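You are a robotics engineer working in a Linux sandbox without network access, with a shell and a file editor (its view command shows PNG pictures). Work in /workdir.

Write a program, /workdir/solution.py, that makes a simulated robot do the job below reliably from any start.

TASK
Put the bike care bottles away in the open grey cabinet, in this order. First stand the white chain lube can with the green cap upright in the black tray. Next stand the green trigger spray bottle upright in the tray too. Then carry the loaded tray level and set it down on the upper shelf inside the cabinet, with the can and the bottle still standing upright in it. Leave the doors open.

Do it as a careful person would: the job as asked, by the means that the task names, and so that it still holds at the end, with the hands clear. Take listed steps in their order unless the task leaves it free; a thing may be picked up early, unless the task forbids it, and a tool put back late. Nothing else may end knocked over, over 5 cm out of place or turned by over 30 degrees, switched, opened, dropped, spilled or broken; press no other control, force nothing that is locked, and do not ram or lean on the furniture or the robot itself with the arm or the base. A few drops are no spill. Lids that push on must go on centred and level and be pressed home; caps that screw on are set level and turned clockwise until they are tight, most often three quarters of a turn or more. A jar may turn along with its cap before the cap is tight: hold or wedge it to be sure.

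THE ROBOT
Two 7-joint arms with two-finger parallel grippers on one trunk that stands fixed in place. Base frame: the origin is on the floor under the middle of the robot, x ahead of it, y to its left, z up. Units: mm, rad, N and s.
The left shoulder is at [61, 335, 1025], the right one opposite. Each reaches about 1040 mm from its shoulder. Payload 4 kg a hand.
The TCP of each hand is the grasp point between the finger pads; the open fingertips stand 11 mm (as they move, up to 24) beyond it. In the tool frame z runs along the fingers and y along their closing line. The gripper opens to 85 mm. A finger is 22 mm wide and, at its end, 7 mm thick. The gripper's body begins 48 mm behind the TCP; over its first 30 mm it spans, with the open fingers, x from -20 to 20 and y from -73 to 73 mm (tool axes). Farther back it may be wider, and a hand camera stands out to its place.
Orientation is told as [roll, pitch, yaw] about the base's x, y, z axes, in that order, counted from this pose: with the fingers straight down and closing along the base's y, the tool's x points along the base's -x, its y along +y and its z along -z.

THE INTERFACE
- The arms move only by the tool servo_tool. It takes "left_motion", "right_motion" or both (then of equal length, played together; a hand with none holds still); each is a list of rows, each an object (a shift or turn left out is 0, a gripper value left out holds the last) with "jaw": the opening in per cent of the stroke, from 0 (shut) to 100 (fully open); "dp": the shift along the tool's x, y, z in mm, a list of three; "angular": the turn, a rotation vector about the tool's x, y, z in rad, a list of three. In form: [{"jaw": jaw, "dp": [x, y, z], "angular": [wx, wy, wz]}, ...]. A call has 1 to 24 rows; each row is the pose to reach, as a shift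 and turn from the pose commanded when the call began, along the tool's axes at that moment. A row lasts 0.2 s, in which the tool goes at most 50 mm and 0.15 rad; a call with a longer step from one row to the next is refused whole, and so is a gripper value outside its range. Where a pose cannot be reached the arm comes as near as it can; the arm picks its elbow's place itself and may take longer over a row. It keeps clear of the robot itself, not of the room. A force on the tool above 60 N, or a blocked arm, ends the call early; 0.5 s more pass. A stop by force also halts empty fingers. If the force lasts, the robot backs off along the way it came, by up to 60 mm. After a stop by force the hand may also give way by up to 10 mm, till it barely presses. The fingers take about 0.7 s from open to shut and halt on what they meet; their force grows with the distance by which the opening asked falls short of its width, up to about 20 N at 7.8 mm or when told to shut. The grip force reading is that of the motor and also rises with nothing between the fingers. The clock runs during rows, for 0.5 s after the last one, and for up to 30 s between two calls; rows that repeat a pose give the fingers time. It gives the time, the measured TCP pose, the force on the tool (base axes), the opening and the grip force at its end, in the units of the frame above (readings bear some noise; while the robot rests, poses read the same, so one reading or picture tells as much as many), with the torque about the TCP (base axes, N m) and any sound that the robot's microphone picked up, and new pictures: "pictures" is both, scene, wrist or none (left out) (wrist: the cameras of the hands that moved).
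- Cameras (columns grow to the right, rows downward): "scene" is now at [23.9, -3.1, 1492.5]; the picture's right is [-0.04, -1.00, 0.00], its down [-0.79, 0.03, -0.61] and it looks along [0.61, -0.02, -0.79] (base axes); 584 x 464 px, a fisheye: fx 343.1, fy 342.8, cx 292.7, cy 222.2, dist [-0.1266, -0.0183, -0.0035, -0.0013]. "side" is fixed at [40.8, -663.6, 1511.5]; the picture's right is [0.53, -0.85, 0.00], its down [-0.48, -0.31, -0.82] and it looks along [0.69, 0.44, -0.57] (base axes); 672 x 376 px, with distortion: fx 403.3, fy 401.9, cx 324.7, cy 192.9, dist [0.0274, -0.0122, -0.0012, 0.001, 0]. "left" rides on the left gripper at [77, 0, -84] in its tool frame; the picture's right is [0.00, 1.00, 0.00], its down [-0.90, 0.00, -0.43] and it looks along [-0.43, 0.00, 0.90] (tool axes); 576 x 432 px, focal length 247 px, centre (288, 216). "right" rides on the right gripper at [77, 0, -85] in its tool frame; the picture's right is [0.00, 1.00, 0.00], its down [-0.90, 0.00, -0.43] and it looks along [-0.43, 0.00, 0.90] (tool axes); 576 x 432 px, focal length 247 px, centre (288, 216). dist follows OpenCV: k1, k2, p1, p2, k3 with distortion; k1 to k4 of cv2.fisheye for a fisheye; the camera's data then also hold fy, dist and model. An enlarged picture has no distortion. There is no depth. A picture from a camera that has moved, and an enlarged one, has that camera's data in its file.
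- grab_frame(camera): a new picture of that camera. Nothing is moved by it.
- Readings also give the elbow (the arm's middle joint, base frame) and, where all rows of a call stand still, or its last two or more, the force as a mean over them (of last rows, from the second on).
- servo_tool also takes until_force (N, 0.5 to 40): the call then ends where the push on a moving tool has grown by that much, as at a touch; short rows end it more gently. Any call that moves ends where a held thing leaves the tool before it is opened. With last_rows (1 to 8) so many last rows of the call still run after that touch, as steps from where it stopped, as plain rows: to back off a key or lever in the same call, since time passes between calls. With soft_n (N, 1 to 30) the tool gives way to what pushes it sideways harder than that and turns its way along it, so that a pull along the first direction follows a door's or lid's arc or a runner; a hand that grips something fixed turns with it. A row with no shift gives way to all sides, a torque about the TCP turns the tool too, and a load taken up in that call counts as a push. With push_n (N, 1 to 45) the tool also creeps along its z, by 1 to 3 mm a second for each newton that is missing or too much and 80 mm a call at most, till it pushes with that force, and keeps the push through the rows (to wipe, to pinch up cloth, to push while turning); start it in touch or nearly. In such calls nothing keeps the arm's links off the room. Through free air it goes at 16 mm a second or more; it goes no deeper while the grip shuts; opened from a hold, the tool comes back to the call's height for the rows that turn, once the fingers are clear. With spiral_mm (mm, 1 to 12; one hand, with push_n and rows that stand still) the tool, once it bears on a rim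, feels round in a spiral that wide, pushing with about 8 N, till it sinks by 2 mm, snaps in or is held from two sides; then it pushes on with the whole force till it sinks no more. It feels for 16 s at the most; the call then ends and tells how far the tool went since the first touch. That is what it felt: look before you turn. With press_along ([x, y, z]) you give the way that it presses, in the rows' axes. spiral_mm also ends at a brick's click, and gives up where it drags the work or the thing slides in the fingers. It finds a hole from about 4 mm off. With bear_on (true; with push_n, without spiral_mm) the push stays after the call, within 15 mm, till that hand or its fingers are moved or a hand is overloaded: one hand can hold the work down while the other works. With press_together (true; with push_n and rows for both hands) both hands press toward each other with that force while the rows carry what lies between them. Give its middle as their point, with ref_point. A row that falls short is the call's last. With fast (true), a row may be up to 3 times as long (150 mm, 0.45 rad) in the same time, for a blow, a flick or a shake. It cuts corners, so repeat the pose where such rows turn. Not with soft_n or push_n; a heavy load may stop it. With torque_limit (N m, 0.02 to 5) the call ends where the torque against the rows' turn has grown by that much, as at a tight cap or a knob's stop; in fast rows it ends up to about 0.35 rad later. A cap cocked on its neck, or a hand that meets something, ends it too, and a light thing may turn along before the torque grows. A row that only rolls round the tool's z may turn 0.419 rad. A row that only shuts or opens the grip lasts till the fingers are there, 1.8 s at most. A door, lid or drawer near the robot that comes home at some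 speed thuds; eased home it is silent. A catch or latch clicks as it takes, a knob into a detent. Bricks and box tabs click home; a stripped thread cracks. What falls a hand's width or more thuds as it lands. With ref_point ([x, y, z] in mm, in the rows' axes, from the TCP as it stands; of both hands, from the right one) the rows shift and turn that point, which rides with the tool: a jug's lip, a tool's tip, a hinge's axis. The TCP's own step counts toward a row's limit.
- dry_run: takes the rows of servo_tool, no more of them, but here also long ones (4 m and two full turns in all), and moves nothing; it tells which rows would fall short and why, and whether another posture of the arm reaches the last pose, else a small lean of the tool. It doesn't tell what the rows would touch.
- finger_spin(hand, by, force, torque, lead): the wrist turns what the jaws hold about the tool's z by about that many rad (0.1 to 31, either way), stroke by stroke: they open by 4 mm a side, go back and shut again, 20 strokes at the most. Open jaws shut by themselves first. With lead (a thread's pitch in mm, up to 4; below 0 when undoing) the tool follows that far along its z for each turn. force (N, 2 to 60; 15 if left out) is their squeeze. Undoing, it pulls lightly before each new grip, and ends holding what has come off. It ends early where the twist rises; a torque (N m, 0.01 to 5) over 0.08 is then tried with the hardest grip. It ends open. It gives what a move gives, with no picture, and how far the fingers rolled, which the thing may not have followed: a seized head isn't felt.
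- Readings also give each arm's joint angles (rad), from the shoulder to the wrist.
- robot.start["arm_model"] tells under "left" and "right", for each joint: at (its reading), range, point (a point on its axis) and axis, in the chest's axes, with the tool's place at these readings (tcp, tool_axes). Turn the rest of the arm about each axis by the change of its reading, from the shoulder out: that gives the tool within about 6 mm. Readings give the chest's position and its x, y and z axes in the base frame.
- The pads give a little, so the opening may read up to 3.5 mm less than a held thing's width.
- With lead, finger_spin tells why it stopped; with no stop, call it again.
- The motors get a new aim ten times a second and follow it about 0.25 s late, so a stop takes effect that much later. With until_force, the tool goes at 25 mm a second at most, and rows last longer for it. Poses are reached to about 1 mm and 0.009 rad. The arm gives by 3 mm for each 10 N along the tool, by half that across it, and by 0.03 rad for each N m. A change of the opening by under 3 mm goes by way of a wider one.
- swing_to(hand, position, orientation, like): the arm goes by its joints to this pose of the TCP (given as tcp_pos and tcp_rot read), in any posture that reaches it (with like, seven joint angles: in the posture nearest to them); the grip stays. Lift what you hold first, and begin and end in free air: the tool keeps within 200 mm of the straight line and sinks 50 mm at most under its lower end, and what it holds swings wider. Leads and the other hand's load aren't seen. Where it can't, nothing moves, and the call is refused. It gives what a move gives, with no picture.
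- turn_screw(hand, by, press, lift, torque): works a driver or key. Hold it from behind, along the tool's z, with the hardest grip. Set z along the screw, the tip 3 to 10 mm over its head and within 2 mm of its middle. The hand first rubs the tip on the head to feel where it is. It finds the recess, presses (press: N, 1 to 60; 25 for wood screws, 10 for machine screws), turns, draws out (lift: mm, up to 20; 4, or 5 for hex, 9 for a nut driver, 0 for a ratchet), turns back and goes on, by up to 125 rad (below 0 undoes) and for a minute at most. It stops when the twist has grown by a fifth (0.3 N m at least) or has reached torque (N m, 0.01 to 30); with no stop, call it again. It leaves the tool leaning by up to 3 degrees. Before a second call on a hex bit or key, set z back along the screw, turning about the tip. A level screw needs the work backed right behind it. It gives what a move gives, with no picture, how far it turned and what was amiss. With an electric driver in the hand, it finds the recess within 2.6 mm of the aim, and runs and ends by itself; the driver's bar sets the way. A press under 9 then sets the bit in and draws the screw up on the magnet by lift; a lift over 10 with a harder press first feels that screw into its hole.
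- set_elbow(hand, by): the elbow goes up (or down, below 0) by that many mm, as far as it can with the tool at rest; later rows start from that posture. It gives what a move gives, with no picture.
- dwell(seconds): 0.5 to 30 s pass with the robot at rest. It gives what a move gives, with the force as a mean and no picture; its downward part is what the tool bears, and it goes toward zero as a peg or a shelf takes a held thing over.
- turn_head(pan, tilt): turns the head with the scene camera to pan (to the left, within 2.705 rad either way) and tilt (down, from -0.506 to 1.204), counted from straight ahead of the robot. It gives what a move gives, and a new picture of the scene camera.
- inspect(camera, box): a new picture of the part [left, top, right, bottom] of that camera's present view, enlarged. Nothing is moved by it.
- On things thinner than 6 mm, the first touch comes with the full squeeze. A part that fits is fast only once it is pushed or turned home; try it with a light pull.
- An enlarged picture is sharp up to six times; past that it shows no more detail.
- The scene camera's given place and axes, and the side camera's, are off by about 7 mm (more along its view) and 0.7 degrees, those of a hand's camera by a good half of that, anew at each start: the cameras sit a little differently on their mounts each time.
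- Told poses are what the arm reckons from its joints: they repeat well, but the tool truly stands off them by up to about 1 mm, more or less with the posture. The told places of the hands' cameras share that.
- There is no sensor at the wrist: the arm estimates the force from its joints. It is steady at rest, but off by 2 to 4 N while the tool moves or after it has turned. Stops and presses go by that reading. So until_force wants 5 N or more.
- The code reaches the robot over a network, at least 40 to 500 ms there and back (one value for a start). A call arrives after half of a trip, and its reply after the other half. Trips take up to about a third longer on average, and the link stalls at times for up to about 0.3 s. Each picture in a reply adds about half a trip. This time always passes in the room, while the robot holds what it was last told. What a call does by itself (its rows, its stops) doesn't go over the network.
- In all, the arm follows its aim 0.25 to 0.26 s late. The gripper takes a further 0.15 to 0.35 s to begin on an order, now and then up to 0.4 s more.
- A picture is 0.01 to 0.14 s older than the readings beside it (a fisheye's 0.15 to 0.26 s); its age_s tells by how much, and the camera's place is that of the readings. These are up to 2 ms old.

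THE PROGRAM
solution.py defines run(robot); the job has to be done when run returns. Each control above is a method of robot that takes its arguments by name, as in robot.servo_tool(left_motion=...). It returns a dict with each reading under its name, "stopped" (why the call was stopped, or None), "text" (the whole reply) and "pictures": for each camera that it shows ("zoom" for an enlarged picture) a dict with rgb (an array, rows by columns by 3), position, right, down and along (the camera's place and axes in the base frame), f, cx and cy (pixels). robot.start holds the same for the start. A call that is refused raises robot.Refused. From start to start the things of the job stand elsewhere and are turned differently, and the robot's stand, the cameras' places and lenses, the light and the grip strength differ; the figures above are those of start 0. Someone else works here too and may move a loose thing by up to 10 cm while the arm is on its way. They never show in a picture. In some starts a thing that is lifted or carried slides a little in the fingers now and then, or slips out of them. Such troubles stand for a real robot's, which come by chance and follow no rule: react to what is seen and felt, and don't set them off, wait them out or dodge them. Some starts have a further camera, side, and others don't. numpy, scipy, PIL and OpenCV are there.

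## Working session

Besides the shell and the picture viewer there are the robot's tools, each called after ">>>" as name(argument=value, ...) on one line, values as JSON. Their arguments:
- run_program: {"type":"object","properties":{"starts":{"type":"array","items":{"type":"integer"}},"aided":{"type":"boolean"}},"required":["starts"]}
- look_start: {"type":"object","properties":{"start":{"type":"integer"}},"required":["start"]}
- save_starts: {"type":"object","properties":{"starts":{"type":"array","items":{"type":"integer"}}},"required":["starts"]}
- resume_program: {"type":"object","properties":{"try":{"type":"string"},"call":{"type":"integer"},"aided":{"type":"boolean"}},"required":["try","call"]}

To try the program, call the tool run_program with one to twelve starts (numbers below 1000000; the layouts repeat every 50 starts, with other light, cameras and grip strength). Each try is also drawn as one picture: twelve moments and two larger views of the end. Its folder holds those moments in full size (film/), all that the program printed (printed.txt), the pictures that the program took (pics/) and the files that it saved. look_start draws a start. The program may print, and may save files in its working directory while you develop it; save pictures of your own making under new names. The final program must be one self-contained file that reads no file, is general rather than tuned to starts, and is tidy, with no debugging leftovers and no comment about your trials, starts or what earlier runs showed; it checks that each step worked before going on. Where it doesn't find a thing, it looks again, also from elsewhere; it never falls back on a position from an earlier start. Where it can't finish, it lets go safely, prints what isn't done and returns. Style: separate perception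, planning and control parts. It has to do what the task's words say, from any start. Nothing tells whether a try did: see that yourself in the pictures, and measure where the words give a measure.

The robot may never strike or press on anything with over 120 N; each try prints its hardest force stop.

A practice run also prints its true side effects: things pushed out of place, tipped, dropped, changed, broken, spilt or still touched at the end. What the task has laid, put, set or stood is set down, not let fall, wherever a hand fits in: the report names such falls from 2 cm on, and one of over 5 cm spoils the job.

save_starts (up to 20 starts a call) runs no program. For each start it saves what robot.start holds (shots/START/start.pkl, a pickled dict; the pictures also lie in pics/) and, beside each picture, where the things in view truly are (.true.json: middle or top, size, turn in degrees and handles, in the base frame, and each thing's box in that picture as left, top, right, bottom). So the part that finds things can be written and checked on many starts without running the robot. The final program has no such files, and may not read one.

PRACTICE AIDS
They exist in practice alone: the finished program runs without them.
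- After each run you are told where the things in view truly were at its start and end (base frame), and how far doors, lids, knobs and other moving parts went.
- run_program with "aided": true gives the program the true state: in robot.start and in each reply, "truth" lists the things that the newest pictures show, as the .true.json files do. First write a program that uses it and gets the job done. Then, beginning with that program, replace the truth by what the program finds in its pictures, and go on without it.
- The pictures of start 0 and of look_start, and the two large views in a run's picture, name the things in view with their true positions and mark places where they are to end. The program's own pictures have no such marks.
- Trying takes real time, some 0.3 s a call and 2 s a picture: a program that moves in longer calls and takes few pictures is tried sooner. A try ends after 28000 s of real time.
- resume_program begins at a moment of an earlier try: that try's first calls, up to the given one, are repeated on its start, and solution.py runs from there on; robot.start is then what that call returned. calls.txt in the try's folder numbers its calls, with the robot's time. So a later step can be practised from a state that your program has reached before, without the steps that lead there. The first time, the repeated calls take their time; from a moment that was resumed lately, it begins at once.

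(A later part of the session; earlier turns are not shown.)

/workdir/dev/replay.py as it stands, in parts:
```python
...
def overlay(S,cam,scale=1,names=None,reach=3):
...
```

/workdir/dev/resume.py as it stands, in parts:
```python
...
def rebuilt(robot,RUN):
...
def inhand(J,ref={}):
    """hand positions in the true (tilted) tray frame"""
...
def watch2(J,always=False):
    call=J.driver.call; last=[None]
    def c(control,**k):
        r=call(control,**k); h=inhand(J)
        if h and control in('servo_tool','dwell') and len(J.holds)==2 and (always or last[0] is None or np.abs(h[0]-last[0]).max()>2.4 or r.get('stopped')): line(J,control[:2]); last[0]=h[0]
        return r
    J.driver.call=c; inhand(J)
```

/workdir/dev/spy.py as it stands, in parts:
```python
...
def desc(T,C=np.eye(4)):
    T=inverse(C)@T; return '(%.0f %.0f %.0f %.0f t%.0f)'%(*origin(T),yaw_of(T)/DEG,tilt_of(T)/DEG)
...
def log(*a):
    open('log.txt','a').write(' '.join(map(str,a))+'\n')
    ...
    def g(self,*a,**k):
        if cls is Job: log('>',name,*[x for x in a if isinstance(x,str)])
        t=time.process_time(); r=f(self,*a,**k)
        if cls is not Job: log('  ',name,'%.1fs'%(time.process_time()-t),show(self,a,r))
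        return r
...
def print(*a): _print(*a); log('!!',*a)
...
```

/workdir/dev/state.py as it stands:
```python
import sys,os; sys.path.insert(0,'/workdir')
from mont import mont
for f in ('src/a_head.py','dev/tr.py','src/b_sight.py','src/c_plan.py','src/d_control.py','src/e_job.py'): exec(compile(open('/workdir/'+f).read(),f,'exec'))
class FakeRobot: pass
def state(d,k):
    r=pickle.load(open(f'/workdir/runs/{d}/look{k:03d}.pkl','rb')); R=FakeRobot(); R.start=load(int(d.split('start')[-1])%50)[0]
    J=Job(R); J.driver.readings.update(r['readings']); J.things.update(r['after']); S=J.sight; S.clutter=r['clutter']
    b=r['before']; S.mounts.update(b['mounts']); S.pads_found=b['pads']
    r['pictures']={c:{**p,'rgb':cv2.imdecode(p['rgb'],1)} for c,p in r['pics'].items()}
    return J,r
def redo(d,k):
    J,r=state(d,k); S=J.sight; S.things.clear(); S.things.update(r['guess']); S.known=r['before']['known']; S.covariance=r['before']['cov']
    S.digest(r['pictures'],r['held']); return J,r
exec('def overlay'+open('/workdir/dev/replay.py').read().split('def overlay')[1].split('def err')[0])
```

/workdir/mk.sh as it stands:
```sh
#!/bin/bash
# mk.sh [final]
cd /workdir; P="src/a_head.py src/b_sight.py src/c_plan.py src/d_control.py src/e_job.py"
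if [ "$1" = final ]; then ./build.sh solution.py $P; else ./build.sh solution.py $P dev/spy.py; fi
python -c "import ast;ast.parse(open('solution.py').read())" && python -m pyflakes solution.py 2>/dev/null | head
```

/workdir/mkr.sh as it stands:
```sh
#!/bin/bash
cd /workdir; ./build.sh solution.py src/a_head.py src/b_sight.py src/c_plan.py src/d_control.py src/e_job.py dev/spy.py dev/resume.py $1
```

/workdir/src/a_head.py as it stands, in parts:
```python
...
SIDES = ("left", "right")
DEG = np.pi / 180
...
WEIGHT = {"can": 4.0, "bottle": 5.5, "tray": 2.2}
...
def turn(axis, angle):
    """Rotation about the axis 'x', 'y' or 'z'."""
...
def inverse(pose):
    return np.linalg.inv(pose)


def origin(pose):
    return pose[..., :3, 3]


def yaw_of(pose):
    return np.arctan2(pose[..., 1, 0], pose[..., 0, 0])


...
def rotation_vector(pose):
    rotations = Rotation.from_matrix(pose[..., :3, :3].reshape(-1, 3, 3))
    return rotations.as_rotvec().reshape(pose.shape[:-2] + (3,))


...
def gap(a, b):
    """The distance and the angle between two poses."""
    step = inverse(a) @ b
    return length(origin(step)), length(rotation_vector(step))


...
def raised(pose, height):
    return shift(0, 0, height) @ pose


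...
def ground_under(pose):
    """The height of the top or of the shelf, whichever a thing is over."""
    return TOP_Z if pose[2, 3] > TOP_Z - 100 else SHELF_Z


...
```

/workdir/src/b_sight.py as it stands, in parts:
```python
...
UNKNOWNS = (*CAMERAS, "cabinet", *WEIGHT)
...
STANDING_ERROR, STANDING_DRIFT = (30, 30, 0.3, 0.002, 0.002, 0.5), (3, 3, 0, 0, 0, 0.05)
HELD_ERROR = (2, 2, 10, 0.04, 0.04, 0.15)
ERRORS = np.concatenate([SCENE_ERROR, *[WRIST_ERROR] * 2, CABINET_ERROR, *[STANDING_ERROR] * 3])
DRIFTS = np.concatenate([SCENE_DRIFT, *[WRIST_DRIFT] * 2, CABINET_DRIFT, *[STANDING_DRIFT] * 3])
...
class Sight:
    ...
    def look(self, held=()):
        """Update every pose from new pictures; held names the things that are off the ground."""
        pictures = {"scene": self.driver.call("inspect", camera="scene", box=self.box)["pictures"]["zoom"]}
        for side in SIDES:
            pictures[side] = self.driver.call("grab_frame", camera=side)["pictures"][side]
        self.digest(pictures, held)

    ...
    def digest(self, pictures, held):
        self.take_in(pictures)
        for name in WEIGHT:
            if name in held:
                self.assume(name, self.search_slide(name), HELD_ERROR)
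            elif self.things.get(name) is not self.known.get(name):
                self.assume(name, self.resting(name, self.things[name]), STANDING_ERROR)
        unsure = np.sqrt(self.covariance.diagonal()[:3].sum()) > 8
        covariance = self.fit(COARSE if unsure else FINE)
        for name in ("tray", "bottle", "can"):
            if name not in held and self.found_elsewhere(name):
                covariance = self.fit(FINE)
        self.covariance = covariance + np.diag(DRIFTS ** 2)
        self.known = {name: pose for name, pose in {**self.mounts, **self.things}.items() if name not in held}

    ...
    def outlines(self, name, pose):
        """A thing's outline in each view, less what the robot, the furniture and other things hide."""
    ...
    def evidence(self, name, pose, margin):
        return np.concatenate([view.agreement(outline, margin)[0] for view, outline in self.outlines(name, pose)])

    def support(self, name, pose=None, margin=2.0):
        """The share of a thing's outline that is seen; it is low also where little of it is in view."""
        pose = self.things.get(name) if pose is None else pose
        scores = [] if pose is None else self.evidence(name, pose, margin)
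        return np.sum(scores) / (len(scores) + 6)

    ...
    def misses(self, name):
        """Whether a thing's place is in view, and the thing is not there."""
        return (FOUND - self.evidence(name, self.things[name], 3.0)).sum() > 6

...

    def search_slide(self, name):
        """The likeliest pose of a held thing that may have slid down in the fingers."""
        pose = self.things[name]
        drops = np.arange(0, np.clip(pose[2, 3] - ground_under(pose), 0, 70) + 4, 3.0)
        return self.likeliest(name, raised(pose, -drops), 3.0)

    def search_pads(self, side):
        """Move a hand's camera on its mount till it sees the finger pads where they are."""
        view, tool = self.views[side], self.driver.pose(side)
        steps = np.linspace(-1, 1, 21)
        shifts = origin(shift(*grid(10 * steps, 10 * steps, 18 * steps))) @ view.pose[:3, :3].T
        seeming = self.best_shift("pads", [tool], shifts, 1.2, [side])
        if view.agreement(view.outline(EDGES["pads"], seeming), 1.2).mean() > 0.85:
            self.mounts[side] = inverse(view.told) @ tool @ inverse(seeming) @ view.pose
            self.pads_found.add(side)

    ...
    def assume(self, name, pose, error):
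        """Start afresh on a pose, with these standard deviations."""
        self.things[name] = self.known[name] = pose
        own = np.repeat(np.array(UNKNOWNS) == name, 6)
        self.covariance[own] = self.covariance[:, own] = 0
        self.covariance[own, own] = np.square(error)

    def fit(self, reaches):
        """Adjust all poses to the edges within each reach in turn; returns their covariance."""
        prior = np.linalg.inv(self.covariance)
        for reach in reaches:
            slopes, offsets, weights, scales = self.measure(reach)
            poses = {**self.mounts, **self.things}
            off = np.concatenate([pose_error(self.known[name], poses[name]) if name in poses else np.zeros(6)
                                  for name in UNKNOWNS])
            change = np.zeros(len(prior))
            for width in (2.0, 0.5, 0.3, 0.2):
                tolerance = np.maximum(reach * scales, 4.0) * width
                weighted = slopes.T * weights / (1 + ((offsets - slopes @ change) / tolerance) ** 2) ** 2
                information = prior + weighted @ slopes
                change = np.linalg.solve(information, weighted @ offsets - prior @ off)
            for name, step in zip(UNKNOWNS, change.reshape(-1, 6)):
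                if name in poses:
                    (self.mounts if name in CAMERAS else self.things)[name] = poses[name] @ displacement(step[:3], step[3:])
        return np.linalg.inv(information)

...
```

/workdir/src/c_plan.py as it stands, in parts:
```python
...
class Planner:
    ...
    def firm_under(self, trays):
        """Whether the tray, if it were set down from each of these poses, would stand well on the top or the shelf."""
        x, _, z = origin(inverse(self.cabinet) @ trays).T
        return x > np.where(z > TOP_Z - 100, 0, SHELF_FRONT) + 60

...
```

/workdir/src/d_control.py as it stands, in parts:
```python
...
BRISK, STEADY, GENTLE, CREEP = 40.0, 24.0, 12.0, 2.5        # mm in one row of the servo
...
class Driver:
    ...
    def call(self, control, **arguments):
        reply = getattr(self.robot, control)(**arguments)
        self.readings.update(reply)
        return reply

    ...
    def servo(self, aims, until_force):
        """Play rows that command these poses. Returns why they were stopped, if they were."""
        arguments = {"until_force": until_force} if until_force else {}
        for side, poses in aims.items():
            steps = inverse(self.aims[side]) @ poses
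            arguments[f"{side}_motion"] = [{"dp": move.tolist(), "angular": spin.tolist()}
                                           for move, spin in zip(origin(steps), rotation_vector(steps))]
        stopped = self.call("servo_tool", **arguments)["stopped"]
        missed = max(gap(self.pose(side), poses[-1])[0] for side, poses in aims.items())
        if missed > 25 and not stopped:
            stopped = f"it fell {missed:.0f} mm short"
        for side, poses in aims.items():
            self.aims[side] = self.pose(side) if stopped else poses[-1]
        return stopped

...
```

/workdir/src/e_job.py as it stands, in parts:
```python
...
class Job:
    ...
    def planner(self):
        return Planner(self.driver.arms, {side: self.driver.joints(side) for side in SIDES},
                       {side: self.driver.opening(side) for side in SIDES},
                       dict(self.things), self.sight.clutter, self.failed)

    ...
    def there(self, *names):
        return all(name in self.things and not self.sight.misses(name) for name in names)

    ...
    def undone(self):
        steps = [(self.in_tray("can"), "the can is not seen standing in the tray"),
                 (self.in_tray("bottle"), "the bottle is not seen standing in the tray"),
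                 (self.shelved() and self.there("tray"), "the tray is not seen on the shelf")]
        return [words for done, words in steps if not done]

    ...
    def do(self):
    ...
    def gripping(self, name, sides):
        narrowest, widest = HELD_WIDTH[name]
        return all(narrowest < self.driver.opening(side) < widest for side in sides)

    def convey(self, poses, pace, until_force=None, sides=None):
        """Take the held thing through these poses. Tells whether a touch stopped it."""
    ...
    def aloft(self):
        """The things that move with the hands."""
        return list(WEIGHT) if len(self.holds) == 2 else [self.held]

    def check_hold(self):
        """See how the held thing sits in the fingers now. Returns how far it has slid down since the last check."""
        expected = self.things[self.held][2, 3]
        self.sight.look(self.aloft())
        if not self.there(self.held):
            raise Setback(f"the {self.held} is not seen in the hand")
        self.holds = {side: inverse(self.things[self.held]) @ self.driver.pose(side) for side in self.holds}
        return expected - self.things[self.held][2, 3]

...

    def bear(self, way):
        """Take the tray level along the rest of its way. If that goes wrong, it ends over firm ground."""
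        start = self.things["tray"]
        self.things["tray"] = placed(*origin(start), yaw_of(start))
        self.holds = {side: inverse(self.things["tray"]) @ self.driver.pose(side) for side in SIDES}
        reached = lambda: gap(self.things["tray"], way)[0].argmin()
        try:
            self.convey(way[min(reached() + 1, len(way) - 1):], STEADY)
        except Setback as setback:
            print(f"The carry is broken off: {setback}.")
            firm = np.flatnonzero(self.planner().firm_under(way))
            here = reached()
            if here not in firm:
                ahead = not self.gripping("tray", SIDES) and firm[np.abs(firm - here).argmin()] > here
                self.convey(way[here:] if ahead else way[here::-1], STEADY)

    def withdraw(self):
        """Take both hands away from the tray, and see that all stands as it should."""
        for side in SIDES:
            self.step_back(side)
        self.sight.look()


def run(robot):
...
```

```bash
cd /workdir && sed -i 's/missed > 25 and/missed > 18 and/' src/d_control.py && python - <<'E'
s=open('src/e_job.py').read()
a=s.index('    def bear(self'); b=s.index('    def withdraw')
s=s[:a]+'''    def bear(self, way):
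        """Take the tray along the rest of its way, levelling it anew after each stretch.

        If that goes wrong, it is brought to where there is firm ground under it.
        """
        def reached():
            return gap(self.things["tray"], way)[0].argmin()

        try:
            rest = way[min(reached() + 2, len(way) - 1):]
            *stretches, last = np.array_split(rest, len(rest) // 22 + 1)
            for stretch in stretches:
                self.convey(stretch, STEADY)
                self.check_hold()
            self.convey(last, STEADY)
        except Setback as setback:
            print(f"The carry is broken off: {setback}.")
            firm, here = np.flatnonzero(self.planner().firm_under(way)), reached()
            if here not in firm:
                ahead = not self.gripping("tray", SIDES) and firm[np.abs(firm - here).argmin()] > here
                self.convey(way[here:] if ahead else way[here::-1], STEADY)

'''+s[b:]
open('src/e_job.py','w').write(s)
E
cat > dev/r4.py <<'E'
def run(robot):
    RUN='018_start104'; J=rebuilt(robot,RUN); J.driver.call('grab_frame',camera='left'); watch2(J,True); J.parked=set(SIDES)
    ch=J.check_hold
    def c():
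        r=ch(); h=inhand(J)
        if h:
            E=inverse(J.things['tray'])@h[2]; log('   est err',origin(E).round(0),(rotation_vector(E)/DEG).round(1),*[(n,(rotation_vector(inverse(J.things[n])@h[2]@turn('z',yaw_of(inverse(h[2])@J.things[n])))/DEG).round(1)[:2]) for n in('can','bottle')])
        return r
    J.check_hold=c
    J.sight.find_cabinet=lambda:None
    J.do(); print(J.undone())
E
./mkr.sh dev/r4.py
```

```text
(no output)
```

>>> resume_program(try="018_start104", call=96, aided=true)

```text
start 104: the program ran to its end; ended at 220 s after 73 calls; force stops 0; side effects: none; picture: runs/030_start104/film.png
truly, at the start (base frame, mm): chain lube can middle [789.0, 120.0, 981.0], turned -48.0 degrees; gear tray top [767.0, -80.0, 903.0], turned -114.0 degrees; bike cleaner bottle middle [812.0, -321.0, 1012.0], turned -157.0 degrees; gear tray middle [767.0, -80.0, 917.0], turned -114.0 degrees; top garage cabinet shelf top [777.0, -120.0, 482.0], turned -90.0 degrees; lid middle [789.0, 120.0, 1053.0], turned -48.0 degrees
truly, at the end (base frame, mm): chain lube can middle [715.0, 9.0, 567.0], turned -19.0 degrees; gear tray top [669.0, 10.0, 485.0], turned -91.0 degrees; bike cleaner bottle middle [641.0, 12.0, 598.0], turned 179.0 degrees; gear tray middle [669.0, 10.0, 499.0], turned -91.0 degrees; top garage cabinet shelf top [777.0, -120.0, 482.0], turned -90.0 degrees; bike cleaner bottle trigger middle [671.0, 12.0, 666.0], turned to -0.0 degrees (shut 0.0, open 20.0); lid middle [715.0, 9.0, 639.0], turned -19.0 degrees; left garage cabinet door middle [369.0, 266.0, 470.0], turned to 105.0 degrees (shut 0.0, open 105.0); masking tape middle [826.0, -224.0, 494.0], turned -88.0 degrees; funnel middle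 [836.0, 56.0, 544.0], turned -96.0 degrees
truly, parts that move: bike cleaner bottle trigger turns from 0 (shut) to 20 (open) degrees: -0 at the start, -0 to -0 on the way, -0 at the end; left garage cabinet door turns from 0 (shut) to 105 (open) degrees: 105 at the start, 105 to 105 on the way, 105 at the end
   slid tray 5 look 10
[]
```

```bash
cd /workdir && sed -n '/take tray/,$p' $(ls -d runs/* | tail -1)/log.txt | cut -c1-170
```

```text
> take tray
se t188.2 (229 41 915 -24 pr [0. 0.] [-13.  83.  31.] w6.3 F[ 1.  5. -4.] [-11. -83.  30.] w6.9 F[-2. -4. -4.]
  9 t188 0.4s w 6 7 cab(538 -120 -0 0 t0) 0.93 tra*(230 42 916 -24 t0) 0.73 bot*(196 56 920 -25 t0) 0.84 can*(270 21 919 6 t1) 0.74
   est err [-1. -1. -1.] [-0.3  0.3 -0.4] ('can', array([ 0.5, -0.4])) ('bottle', array([0.2, 0.5]))
> bear
se t193.6 (-31 148 920 23 pr [ 0. -0.] [-12.  84.  31.] w6.9 F[-2.  8. -7.] [-13. -84.  37.] w6.0 F[ 2. -7. -3.]
 10 t194 0.3s w 7 6 cab(538 -120 -0 0 t0) 0.84 tra*(-31 148 919 21 t2) 0.67 bot*(-65 134 927 23 t1) 0.86 can*(11 164 925 52 t1) 0.82
!!    slid tray 5 look 10
   est err [-0.  0.  1.] [1.7 1.4 1.8] ('can', array([-0.3, -0. ])) ('bottle', array([0.1, 1.2]))
se t198.2 (-142 201 800 47 pr [ 0. -2.] [-12.  84.  31.] w6.9 F[-5.  6. -7.] [-13. -84.  37.] w5.7 F[ 5. -7. -4.]
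 11 t198 0.4s w 7 6 cab(538 -120 -0 0 t0) 0.82 tra*(-141 198 797 47 t3) 0.34 bot*(-167 173 805 47 t2) 0.73 can*(-110 231 803 76 t2) 0.38
   est err [1. 3. 3.] [ 1.3 -2.   0.2] ('can', array([-0.3, -0.3])) ('bottle', array([0.1, 0.6]))
se t203.1 (-85 163 566 21 pr [-2. -1.] [-12.  84.  35.] w6.0 F[-4.  8. -6.] [-13. -84.  38.] w5.7 F[ 1. -7. -4.]
 12 t203 0.5s w 6 6 cab(538 -120 -0 0 t0) 0.88 tra*(-84 162 566 22 t3) 0.51 bot*(-120 150 563 20 t1) 0.57 can*(-43 176 558 50 t2) 0.12
   est err [-0.  1. -0.] [ 0.2 -5.  -1. ] ('can', array([-0.7, -0.5])) ('bottle', array([-0.3, -1. ]))
se t207.9 (132 131 492 -0 pr [-4. -2.] [-12.  84.  34.] w6.9 F[ 0.  9. -5.] [-13. -86.  48.] w4.8 F[-2. -7.  3.]
se t210.3 (130 131 482 -1 pr [ 0. -0.] [-14.  83.  35.] w5.7 F[ 2. -1. -2.] [-13. -87.  47.] w4.8 F[-2.  0. -0.]
> release
se t211.8 (131 130 482 -1 pr [-0.  0.] [-15.  83.  36.] w26.1 F[ 1. -1. -2.] [-13. -87.  47.] w26.1 F[-0. -1. -1.]
 13 t214 0.3s w 26 26 cab(538 -120 -0 0 t0) 0.84 tra(131 131 482 -1 t0) 0.49 bot(93 132 486 -6 t0) 0.55 can(177 131 486 29 t0) 0.55
> withdraw
 14 t219 0.3s w 26 26 cab(538 -120 -0 0 t0) 0.93 tra(129 131 482 -1 t0) 0.66 bot(94 132 486 -0 t0) 0.63 can(177 131 486 29 t0) 0.63
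!! []
```

```bash
cd /workdir && python - <<'E'
s=open('src/b_sight.py').read()
s=s.replace("HELD_ERROR = (2, 2, 10, 0.04, 0.04, 0.15)\n","HELD_ERROR, RIDING_ERROR = (2, 2, 10, 0.04, 0.04, 0.15), (1.5, 1.5, 0.4, 0.003, 0.003, 0.02)\n")
s=s.replace('''        for name in WEIGHT:
            if name in held:
                self.assume(name, self.search_slide(name), HELD_ERROR)
            elif self.things.get(name) is not self.known.get(name):
''','''        if held:
            self.assume_held(held)
        for name in WEIGHT:
            if self.things.get(name) is not self.known.get(name):
''')
s=s.replace('''held names the things that are off the ground."""''','''held names a thing in hand, and then those that ride on it."""''')
a=s.index('    def search_slide'); b=s.index('    def search_pads')
s=s[:a]+'''    def search_slide(self, names):
        """How far the held things have most likely slid down in the fingers."""
        pose = self.things[names[0]]
        drops = np.arange(0, np.clip(pose[2, 3] - ground_under(pose), 0, 70) + 4, 3.0)
        return max(drops, key=lambda drop: sum((self.evidence(name, raised(self.things[name], -drop), 3.0) - 0.3).sum()
                                               for name in names))

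'''+s[b:]
s=s.replace('''    def fit(self, reaches):''','''    def assume_held(self, names):
        """Start afresh on things that can only move as one, with the first of them."""
        drop, shared = self.search_slide(names), np.zeros((len(UNKNOWNS), 6, 6))
        for name in names:
            self.assume(name, raised(self.things[name], -drop), RIDING_ERROR)
            local = inverse(self.things[name]) @ self.things[names[0]]
            axes = local[:3, :3]
            shared[UNKNOWNS.index(name)] = np.block([[axes, np.cross(origin(local), axes.T).T], [0 * axes, axes]])
        shared = shared.reshape(-1, 6) * HELD_ERROR
        self.covariance += shared @ shared.T

    def fit(self, reaches):''')
open('src/b_sight.py','w').write(s)
s=open('src/e_job.py').read()
s=s.replace('return list(WEIGHT) if len(self.holds) == 2 else [self.held]','return ["tray", "can", "bottle"] if len(self.holds) == 2 else [self.held]')
s=s.replace('        if not self.there(self.held):\n','        if not any(map(self.there, self.aloft())):\n')
open('src/e_job.py','w').write(s)
E
cat > /tmp/t6.py <<'E'
import sys; sys.path.insert(0,'/workdir')
exec(open('/workdir/dev/state.py').read())
RUN='030_start104'
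for k,tr in ((9,(0,0)),(10,(0,0)),(11,(0,-2)),(12,(-2,-1))):
    J,r=state(RUN,k); S=J.sight; S.things.clear(); S.things.update(r['guess']); S.known=r['before']['known']; S.covariance=r['before']['cov']
    old=r['after']; g=r['guess']
    # rigid guess as at the start
    if k==9: L={n:inverse(g['tray'])@g[n] for n in('can','bottle')}
    for n in L: S.things[n]=g['tray']@L[n]
    S.digest(r['pictures'],['tray','can','bottle']); T=S.things['tray']; C=S.things['cabinet']
    up=(turn('z',-yaw_of(T))@T)[:2,2]/DEG
    print(k,desc(T,C),up.round(1),'true',tr,[round(S.support(n),2) for n in WEIGHT])
E
python /tmp/t6.py
```

```text
9 (230.8 42.1 915.1 -23.7) [-0.   0.2] true (0, 0) [np.float64(0.75), np.float64(0.84), np.float64(0.7)]
10 (-31.9 146.3 921.9 22.7) [-0.8 -0.2] true (0, 0) [np.float64(0.82), np.float64(0.86), np.float64(0.76)]
11 (-142.0 196.9 797.7 47.1) [ 0.9 -1.7] true (0, -2) [np.float64(0.38), np.float64(0.71), np.float64(0.4)]
12 (-86.5 162.6 563.4 20.8) [-1.1 -0.2] true (-2, -1) [np.float64(0.0), np.float64(0.53), np.float64(0.46)]
```

```bash
cd /workdir && cat >> /tmp/t6.py <<'E'
print([len(o.cues) for v,o in S.outlines('can',S.things['can'])],S.misses('can'),S.evidence('can',S.things['can'],3.).round(1))
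from PIL import Image
ims=[overlay(S,c,1) for c in('left','right','scene')]
print([type(i) for i in ims])
ims=[np.array(i) for i in ims]; H=max(i.shape[0] for i in ims)
Image.fromarray(np.hstack([np.pad(i,((0,H-i.shape[0]),(0,0),(0,0))) for i in ims]).astype('uint8')).save('/tmp/o.png')
E
python /tmp/t6.py | tail -5; sed -n '/def overlay/,/def err/p' dev/replay.py
```

```text
10 (-31.9 146.3 921.9 22.7) [-0.8 -0.2] true (0, 0) [np.float64(0.82), np.float64(0.86), np.float64(0.76)]
11 (-142.0 196.9 797.7 47.1) [ 0.9 -1.7] true (0, -2) [np.float64(0.38), np.float64(0.71), np.float64(0.4)]
12 (-86.5 162.6 563.4 20.8) [-1.1 -0.2] true (-2, -1) [np.float64(0.0), np.float64(0.53), np.float64(0.46)]
[6, 0, 0] False [ 0.2  0.1 -0.  -0.  -0.1 -0.1]
[<class 'numpy.ndarray'>, <class 'numpy.ndarray'>, <class 'numpy.ndarray'>]
def overlay(S,cam,scale=1,names=None,reach=3):
    v=S.views[cam]; im=cv2.resize(np.clip(v.rgb,0,255).astype(np.uint8),None,fx=scale,fy=scale,interpolation=cv2.INTER_CUBIC)
    outs=[o for n in (names or S.things) for w,o in S.outlines(n,S.things[n]) if w is v]
    if cam in S.open_sides: outs.append(v.outline(EDGES['pads'],S.driver.pose(cam)))
    for o in outs:
        if not len(o.cues): continue
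        a=v.agreement(o,2.0)[0]
        for p,s in zip(o.pixels,a): cv2.circle(im,tuple(np.round(((p+.5)*scale-.5)*16).astype(int)),int(16*min(scale*.6,1.4)),(0,255,255) if s>.5 else (255,0,255),-1,cv2.LINE_AA,4)
    return im
def err(n,T,Tt):
```

View /tmp/o.png

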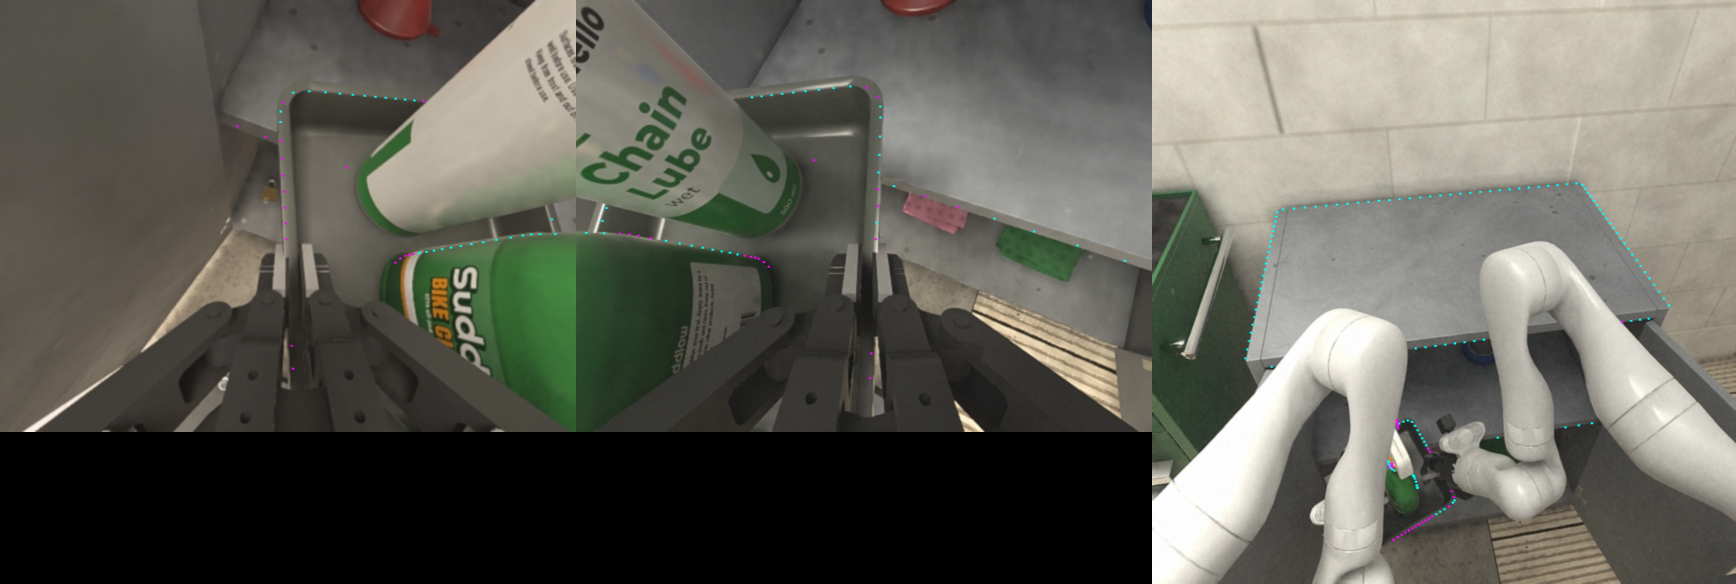

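```bash
cd /workdir && python - <<'E'
s=open('src/b_sight.py').read()
s=s.replace("HELD_ERROR, RIDING_ERROR = (2, 2, 10, 0.04, 0.04, 0.15), (1.5, 1.5, 0.4, 0.003, 0.003, 0.02)\n","""ONE_HAND_ERROR, TWO_HAND_ERROR = (2, 2, 10, 0.04, 0.04, 0.15), (2, 2, 6, 0.05, 0.015, 0.03)
RIDING_ERROR = (1.5, 1.5, 0.4, 0.003, 0.003, 0.02)
""")
s=s.replace("shared.reshape(-1, 6) * HELD_ERROR","shared.reshape(-1, 6) * (ONE_HAND_ERROR if len(names) == 1 else TWO_HAND_ERROR)")
open('src/b_sight.py','w').write(s)
E
python /tmp/t6.py | head -4; ./mk.sh
```

```text
9 (230.8 42.1 915.1 -23.7) [0.  0.2] true (0, 0) [np.float64(0.75), np.float64(0.84), np.float64(0.7)]
10 (-31.9 146.4 921.9 22.7) [-0.7 -0.2] true (0, 0) [np.float64(0.82), np.float64(0.86), np.float64(0.76)]
11 (-142.1 196.8 797.7 46.9) [ 0.6 -1.6] true (0, -2) [np.float64(0.39), np.float64(0.71), np.float64(0.43)]
12 (-86.9 162.2 565.0 20.1) [-0.   0.5] true (-2, -1) [np.float64(-0.05), np.float64(0.47), np.float64(0.45)]
```

>>> run_program(starts=[105,106,107,108,109,110])

```text
start 105: the program ran to its end; ended at 254 s after 194 calls; force stops 0; side effects: none; picture: runs/031_start105/film.png
truly, at the start (base frame, mm): chain lube can middle [754.0, 185.0, 981.0], turned 137.0 degrees; gear tray top [660.0, -224.0, 903.0], turned 129.0 degrees; bike cleaner bottle middle [662.0, -414.0, 1012.0], turned -160.0 degrees; gear tray middle [660.0, -224.0, 917.0], turned 129.0 degrees; top garage cabinet shelf top [777.0, -120.0, 482.0], turned -90.0 degrees; grease remover jug middle [790.0, 550.0, 1094.0], turned -90.0 degrees; lid middle [790.0, 550.0, 1220.0], turned -90.0 degrees; top tool cabinet drawer middle [662.0, 750.0, 872.0], slid to 0.0 (shut 0.0, open 375.0); second tool cabinet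 drawer middle [662.0, 750.0, 779.0], slid to 0.0 (shut 0.0, open 375.0); bike cleaner bottle trigger middle [691.0, -404.0, 1080.0], turned to -0.0 degrees (shut 0.0, open 20.0)
truly, at the end (base frame, mm): chain lube can middle [720.0, -113.0, 567.0], turned 136.0 degrees; gear tray top [673.0, -111.0, 485.0], turned 88.0 degrees; bike cleaner bottle middle [646.0, -112.0, 598.0], turned 179.0 degrees; gear tray middle [673.0, -111.0, 499.0], turned 88.0 degrees; top garage cabinet shelf top [777.0, -120.0, 482.0], turned -90.0 degrees; bike cleaner bottle trigger middle [676.0, -113.0, 666.0], turned to -0.0 degrees (shut 0.0, open 20.0); lid middle [720.0, -113.0, 639.0], turned 136.0 degrees; masking tape middle [826.0, -224.0, 494.0], turned -88.0 degrees; funnel middle [836.0, 96.0, 544.0], turned -96.0 degrees; left garage cabinet door middle [369.0, 265.0, 470.0], turned to 105.0 degrees (shut 0.0, open 105.0); right garage cabinet door middle [369.0, -506.0, 470.0], turned to 105.0 degrees (shut 0.0, open 105.0)
truly, parts that move: top tool cabinet drawer slides from 0 (shut) to 375 (open) mm: 0 at the start, 0 to 0 on the way, 0 at the end; second tool cabinet drawer slides from 0 (shut) to 375 (open) mm: 0 at the start, 0 to 0 on the way, 0 at the end; bike cleaner bottle trigger turns from 0 (shut) to 20 (open) degrees: -0 at the start, -0 to -0 on the way, -0 at the end; right garage cabinet door turns from 0 (shut) to 105 (open) degrees: 105 at the start, 105 to 105 on the way, 105 at the end; left garage cabinet door turns from 0 (shut) to 105 (open) degrees: 105 at the start, 105 to 105 on the way, 105 at the end
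The loaded tray stands on the upper shelf.

start 106: the program ran to its end; ended at 244 s after 193 calls; force stops 0; side effects: none; picture: runs/031_start106/film.png
truly, at the start (base frame, mm): chain lube can middle [820.0, 198.0, 981.0], turned 19.0 degrees; gear tray top [632.0, -151.0, 903.0], turned -87.0 degrees; bike cleaner bottle middle [819.0, -198.0, 1012.0], turned 56.0 degrees; gear tray middle [632.0, -151.0, 917.0], turned -87.0 degrees; top garage cabinet shelf top [777.0, -120.0, 482.0], turned -90.0 degrees
truly, at the end (base frame, mm): chain lube can middle [741.0, -50.0, 567.0], turned 10.0 degrees; gear tray top [695.0, -42.0, 485.0], turned -99.0 degrees; bike cleaner bottle middle [652.0, -37.0, 598.0], turned -9.0 degrees; gear tray middle [695.0, -42.0, 499.0], turned -99.0 degrees; top garage cabinet shelf top [777.0, -120.0, 482.0], turned -90.0 degrees; bike cleaner bottle trigger middle [621.0, -32.0, 666.0], turned to -0.0 degrees (shut 0.0, open 20.0); lid middle [741.0, -50.0, 639.0], turned 10.0 degrees; masking tape middle [826.0, -224.0, 494.0], turned -88.0 degrees; left garage cabinet door middle [369.0, 265.0, 470.0], turned to 105.0 degrees (shut 0.0, open 105.0); funnel middle [875.0, -7.0, 544.0], turned -96.0 degrees; right garage cabinet door middle [369.0, -506.0, 470.0], turned to 105.0 degrees (shut 0.0, open 105.0)
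truly, parts that move: bike cleaner bottle trigger turns from 0 (shut) to 20 (open) degrees: -0 at the start, -0 to -0 on the way, -0 at the end; left garage cabinet door turns from 0 (shut) to 105 (open) degrees: 105 at the start, 105 to 105 on the way, 105 at the end; right garage cabinet door turns from 0 (shut) to 105 (open) degrees: 105 at the start, 105 to 105 on the way, 105 at the end
   slid tray -5 look 35
The loaded tray stands on the upper shelf.

start 107: the program ran to its end; ended at 384 s after 253 calls; force stops 0; side effects: none; picture: runs/031_start107/film.png
truly, at the start (base frame, mm): chain lube can middle [629.0, -51.0, 981.0], turned -177.0 degrees; gear tray top [783.0, -205.0, 903.0], turned -86.0 degrees; bike cleaner bottle middle [843.0, -421.0, 1012.0], turned 150.0 degrees; gear tray middle [783.0, -205.0, 917.0], turned -86.0 degrees; top garage cabinet shelf top [777.0, -120.0, 482.0], turned -90.0 degrees; lid middle [629.0, -51.0, 1053.0], turned -177.0 degrees
truly, at the end (base frame, mm): chain lube can middle [718.0, -118.0, 567.0], turned -178.0 degrees; gear tray top [672.0, -115.0, 485.0], turned -90.0 degrees; bike cleaner bottle middle [643.0, -114.0, 598.0], turned -180.0 degrees; gear tray middle [672.0, -115.0, 499.0], turned -90.0 degrees; top garage cabinet shelf top [777.0, -120.0, 482.0], turned -90.0 degrees; bike cleaner bottle trigger middle [674.0, -114.0, 666.0], turned to -0.0 degrees (shut 0.0, open 20.0); lid middle [718.0, -118.0, 639.0], turned -178.0 degrees; masking tape middle [826.0, -224.0, 494.0], turned -88.0 degrees; funnel middle [836.0, -75.0, 544.0], turned -96.0 degrees; left garage cabinet door middle [369.0, 265.0, 470.0], turned to 105.0 degrees (shut 0.0, open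 105.0); right garage cabinet door middle [369.0, -506.0, 470.0], turned to 105.0 degrees (shut 0.0, open 105.0)
truly, parts that move: bike cleaner bottle trigger turns from 0 (shut) to 20 (open) degrees: -0 at the start, -0 to -0 on the way, -0 at the end; left garage cabinet door turns from 0 (shut) to 105 (open) degrees: 105 at the start, 105 to 105 on the way, 105 at the end; right garage cabinet door turns from 0 (shut) to 105 (open) degrees: 105 at the start, 105 to 105 on the way, 105 at the end
Setback: the fingers missed the tray.
Setback: a swing went astray (None).
   slid tray 5 look 43
The loaded tray stands on the upper shelf.

start 108: the program ran to its end; ended at 255 s after 165 calls; force stops 0; side effects: none; picture: runs/031_start108/film.png
truly, at the start (base frame, mm): chain lube can middle [762.0, 33.0, 981.0], turned -11.0 degrees; gear tray top [672.0, -136.0, 903.0], turned 71.0 degrees; bike cleaner bottle middle [661.0, -409.0, 1012.0], turned 130.0 degrees; gear tray middle [672.0, -136.0, 917.0], turned 71.0 degrees; top garage cabinet shelf top [777.0, -120.0, 482.0], turned -90.0 degrees; lid middle [762.0, 33.0, 1053.0], turned -11.0 degrees; bike cleaner bottle trigger middle [681.0, -432.0, 1080.0], turned to -0.0 degrees (shut 0.0, open 20.0)
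truly, at the end (base frame, mm): chain lube can middle [732.0, -152.0, 567.0], turned -3.0 degrees; gear tray top [684.0, -144.0, 485.0], turned 80.0 degrees; bike cleaner bottle middle [657.0, -137.0, 598.0], turned 172.0 degrees; gear tray middle [684.0, -144.0, 499.0], turned 80.0 degrees; top garage cabinet shelf top [777.0, -120.0, 482.0], turned -90.0 degrees; bike cleaner bottle trigger middle [687.0, -142.0, 666.0], turned to -0.0 degrees (shut 0.0, open 20.0); lid middle [732.0, -152.0, 639.0], turned -3.0 degrees; funnel middle [792.0, -7.0, 544.0], turned -96.0 degrees; masking tape middle [827.0, -224.0, 494.0], turned -88.0 degrees; right garage cabinet door middle [369.0, -506.0, 470.0], turned to 105.0 degrees (shut 0.0, open 105.0); left garage cabinet door middle [369.0, 265.0, 470.0], turned to 105.0 degrees (shut 0.0, open 105.0)
truly, parts that move: bike cleaner bottle trigger turns from 0 (shut) to 20 (open) degrees: -0 at the start, -0 to -0 on the way, -0 at the end; left garage cabinet door turns from 0 (shut) to 105 (open) degrees: 105 at the start, 105 to 105 on the way, 105 at the end; right garage cabinet door turns from 0 (shut) to 105 (open) degrees: 105 at the start, 105 to 105 on the way, 105 at the end
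   slid bottle 4 look 15
   slid tray 6 look 27
   slid tray -4 look 28
The loaded tray stands on the upper shelf.

start 109: the program ran to its end; ended at 219 s after 157 calls; force stops 0; side effects: none; picture: runs/031_start109/film.png
truly, at the start (base frame, mm): chain lube can middle [781.0, 221.0, 981.0], turned 110.0 degrees; gear tray top [667.0, -48.0, 903.0], turned -83.0 degrees; bike cleaner bottle middle [784.0, -403.0, 1012.0], turned -139.0 degrees; gear tray middle [667.0, -48.0, 917.0], turned -83.0 degrees; top garage cabinet shelf top [777.0, -120.0, 482.0], turned -90.0 degrees
truly, at the end (base frame, mm): chain lube can middle [731.0, -62.0, 567.0], turned 100.0 degrees; gear tray top [684.0, -55.0, 485.0], turned -101.0 degrees; bike cleaner bottle middle [657.0, -49.0, 598.0], turned 169.0 degrees; gear tray middle [684.0, -55.0, 499.0], turned -101.0 degrees; top garage cabinet shelf top [777.0, -120.0, 482.0], turned -90.0 degrees; lid middle [731.0, -62.0, 639.0], turned 100.0 degrees; masking tape middle [826.0, -224.0, 494.0], turned -88.0 degrees; left garage cabinet door middle [369.0, 265.0, 470.0], turned to 105.0 degrees (shut 0.0, open 105.0); funnel middle [836.0, 90.0, 544.0], turned -96.0 degrees; right garage cabinet door middle [369.0, -506.0, 470.0], turned to 105.0 degrees (shut 0.0, open 105.0)
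truly, parts that move: bike cleaner bottle trigger turns from 0 (shut) to 20 (open) degrees: -0 at the start, -0 to -0 on the way, -0 at the end; top tool cabinet drawer slides from 0 (shut) to 375 (open) mm: 0 at the start, 0 to 0 on the way, 0 at the end; left garage cabinet door turns from 0 (shut) to 105 (open) degrees: 105 at the start, 105 to 105 on the way, 105 at the end; right garage cabinet door turns from 0 (shut) to 105 (open) degrees: 105 at the start, 105 to 105 on the way, 105 at the end
The loaded tray stands on the upper shelf.

start 110: the program ran to its end; ended at 268 s after 199 calls; force stops 0; side effects: none; picture: runs/031_start110/film.png
truly, at the start (base frame, mm): chain lube can middle [738.0, 115.0, 981.0], turned -40.0 degrees; gear tray top [734.0, -179.0, 903.0], turned 1.0 degrees; bike cleaner bottle middle [674.0, -392.0, 1012.0], turned -116.0 degrees; gear tray middle [734.0, -179.0, 917.0], turned 1.0 degrees; top garage cabinet shelf top [777.0, -120.0, 482.0], turned -90.0 degrees; grease remover jug middle [790.0, 550.0, 1094.0], turned -90.0 degrees; bike cleaner bottle trigger middle [687.0, -364.0, 1080.0], turned to -0.0 degrees (shut 0.0, open 20.0); lid middle [790.0, 550.0, 1220.0], turned -90.0 degrees; top tool cabinet drawer middle [662.0, 750.0, 872.0], slid to 0.0 (shut 0.0, open 375.0); second tool cabinet drawer middle [662.0, 750.0, 779.0], slid to 0.0 (shut 0.0, open 375.0)
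truly, at the end (base frame, mm): chain lube can middle [720.0, -161.0, 567.0], turned -39.0 degrees; gear tray top [673.0, -160.0, 485.0], turned -90.0 degrees; bike cleaner bottle middle [644.0, -158.0, 598.0], turned -179.0 degrees; gear tray middle [673.0, -160.0, 499.0], turned -90.0 degrees; top garage cabinet shelf top [777.0, -120.0, 482.0], turned -90.0 degrees; bike cleaner bottle trigger middle [675.0, -158.0, 666.0], turned to -0.0 degrees (shut 0.0, open 20.0); lid middle [720.0, -161.0, 639.0], turned -39.0 degrees; funnel middle [797.0, -7.0, 544.0], turned -96.0 degrees; masking tape middle [829.0, -224.0, 494.0], turned -87.0 degrees; right garage cabinet door middle [369.0, -506.0, 470.0], turned to 105.0 degrees (shut 0.0, open 105.0); left garage cabinet door middle [369.0, 265.0, 470.0], turned to 105.0 degrees (shut 0.0, open 105.0)
truly, parts that move: bike cleaner bottle trigger turns from 0 (shut) to 20 (open) degrees: -0 at the start, -0 to -0 on the way, -0 at the end; top tool cabinet drawer slides from 0 (shut) to 375 (open) mm: 0 at the start, 0 to 0 on the way, 0 at the end; second tool cabinet drawer slides from 0 (shut) to 375 (open) mm: 0 at the start, 0 to 0 on the way, 0 at the end; left garage cabinet door turns from 0 (shut) to 105 (open) degrees: 105 at the start, 105 to 105 on the way, 105 at the end; right garage cabinet door turns from 0 (shut) to 105 (open) degrees: 105 at the start, 105 to 105 on the way, 105 at the end
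   slid tray 7 look 34
   slid tray -8 look 35
The loaded tray stands on the upper shelf.
```

```bash
cd /workdir && ls && wc -l src/*
```

```text
build.sh
dev
mk.sh
mkr.sh
mont.py
pics
runs
shots
solution.py
src
start0
summ.py
v
  340 src/a_head.py
  450 src/b_sight.py
  541 src/c_plan.py
  108 src/d_control.py
  332 src/e_job.py
 1771 total
```

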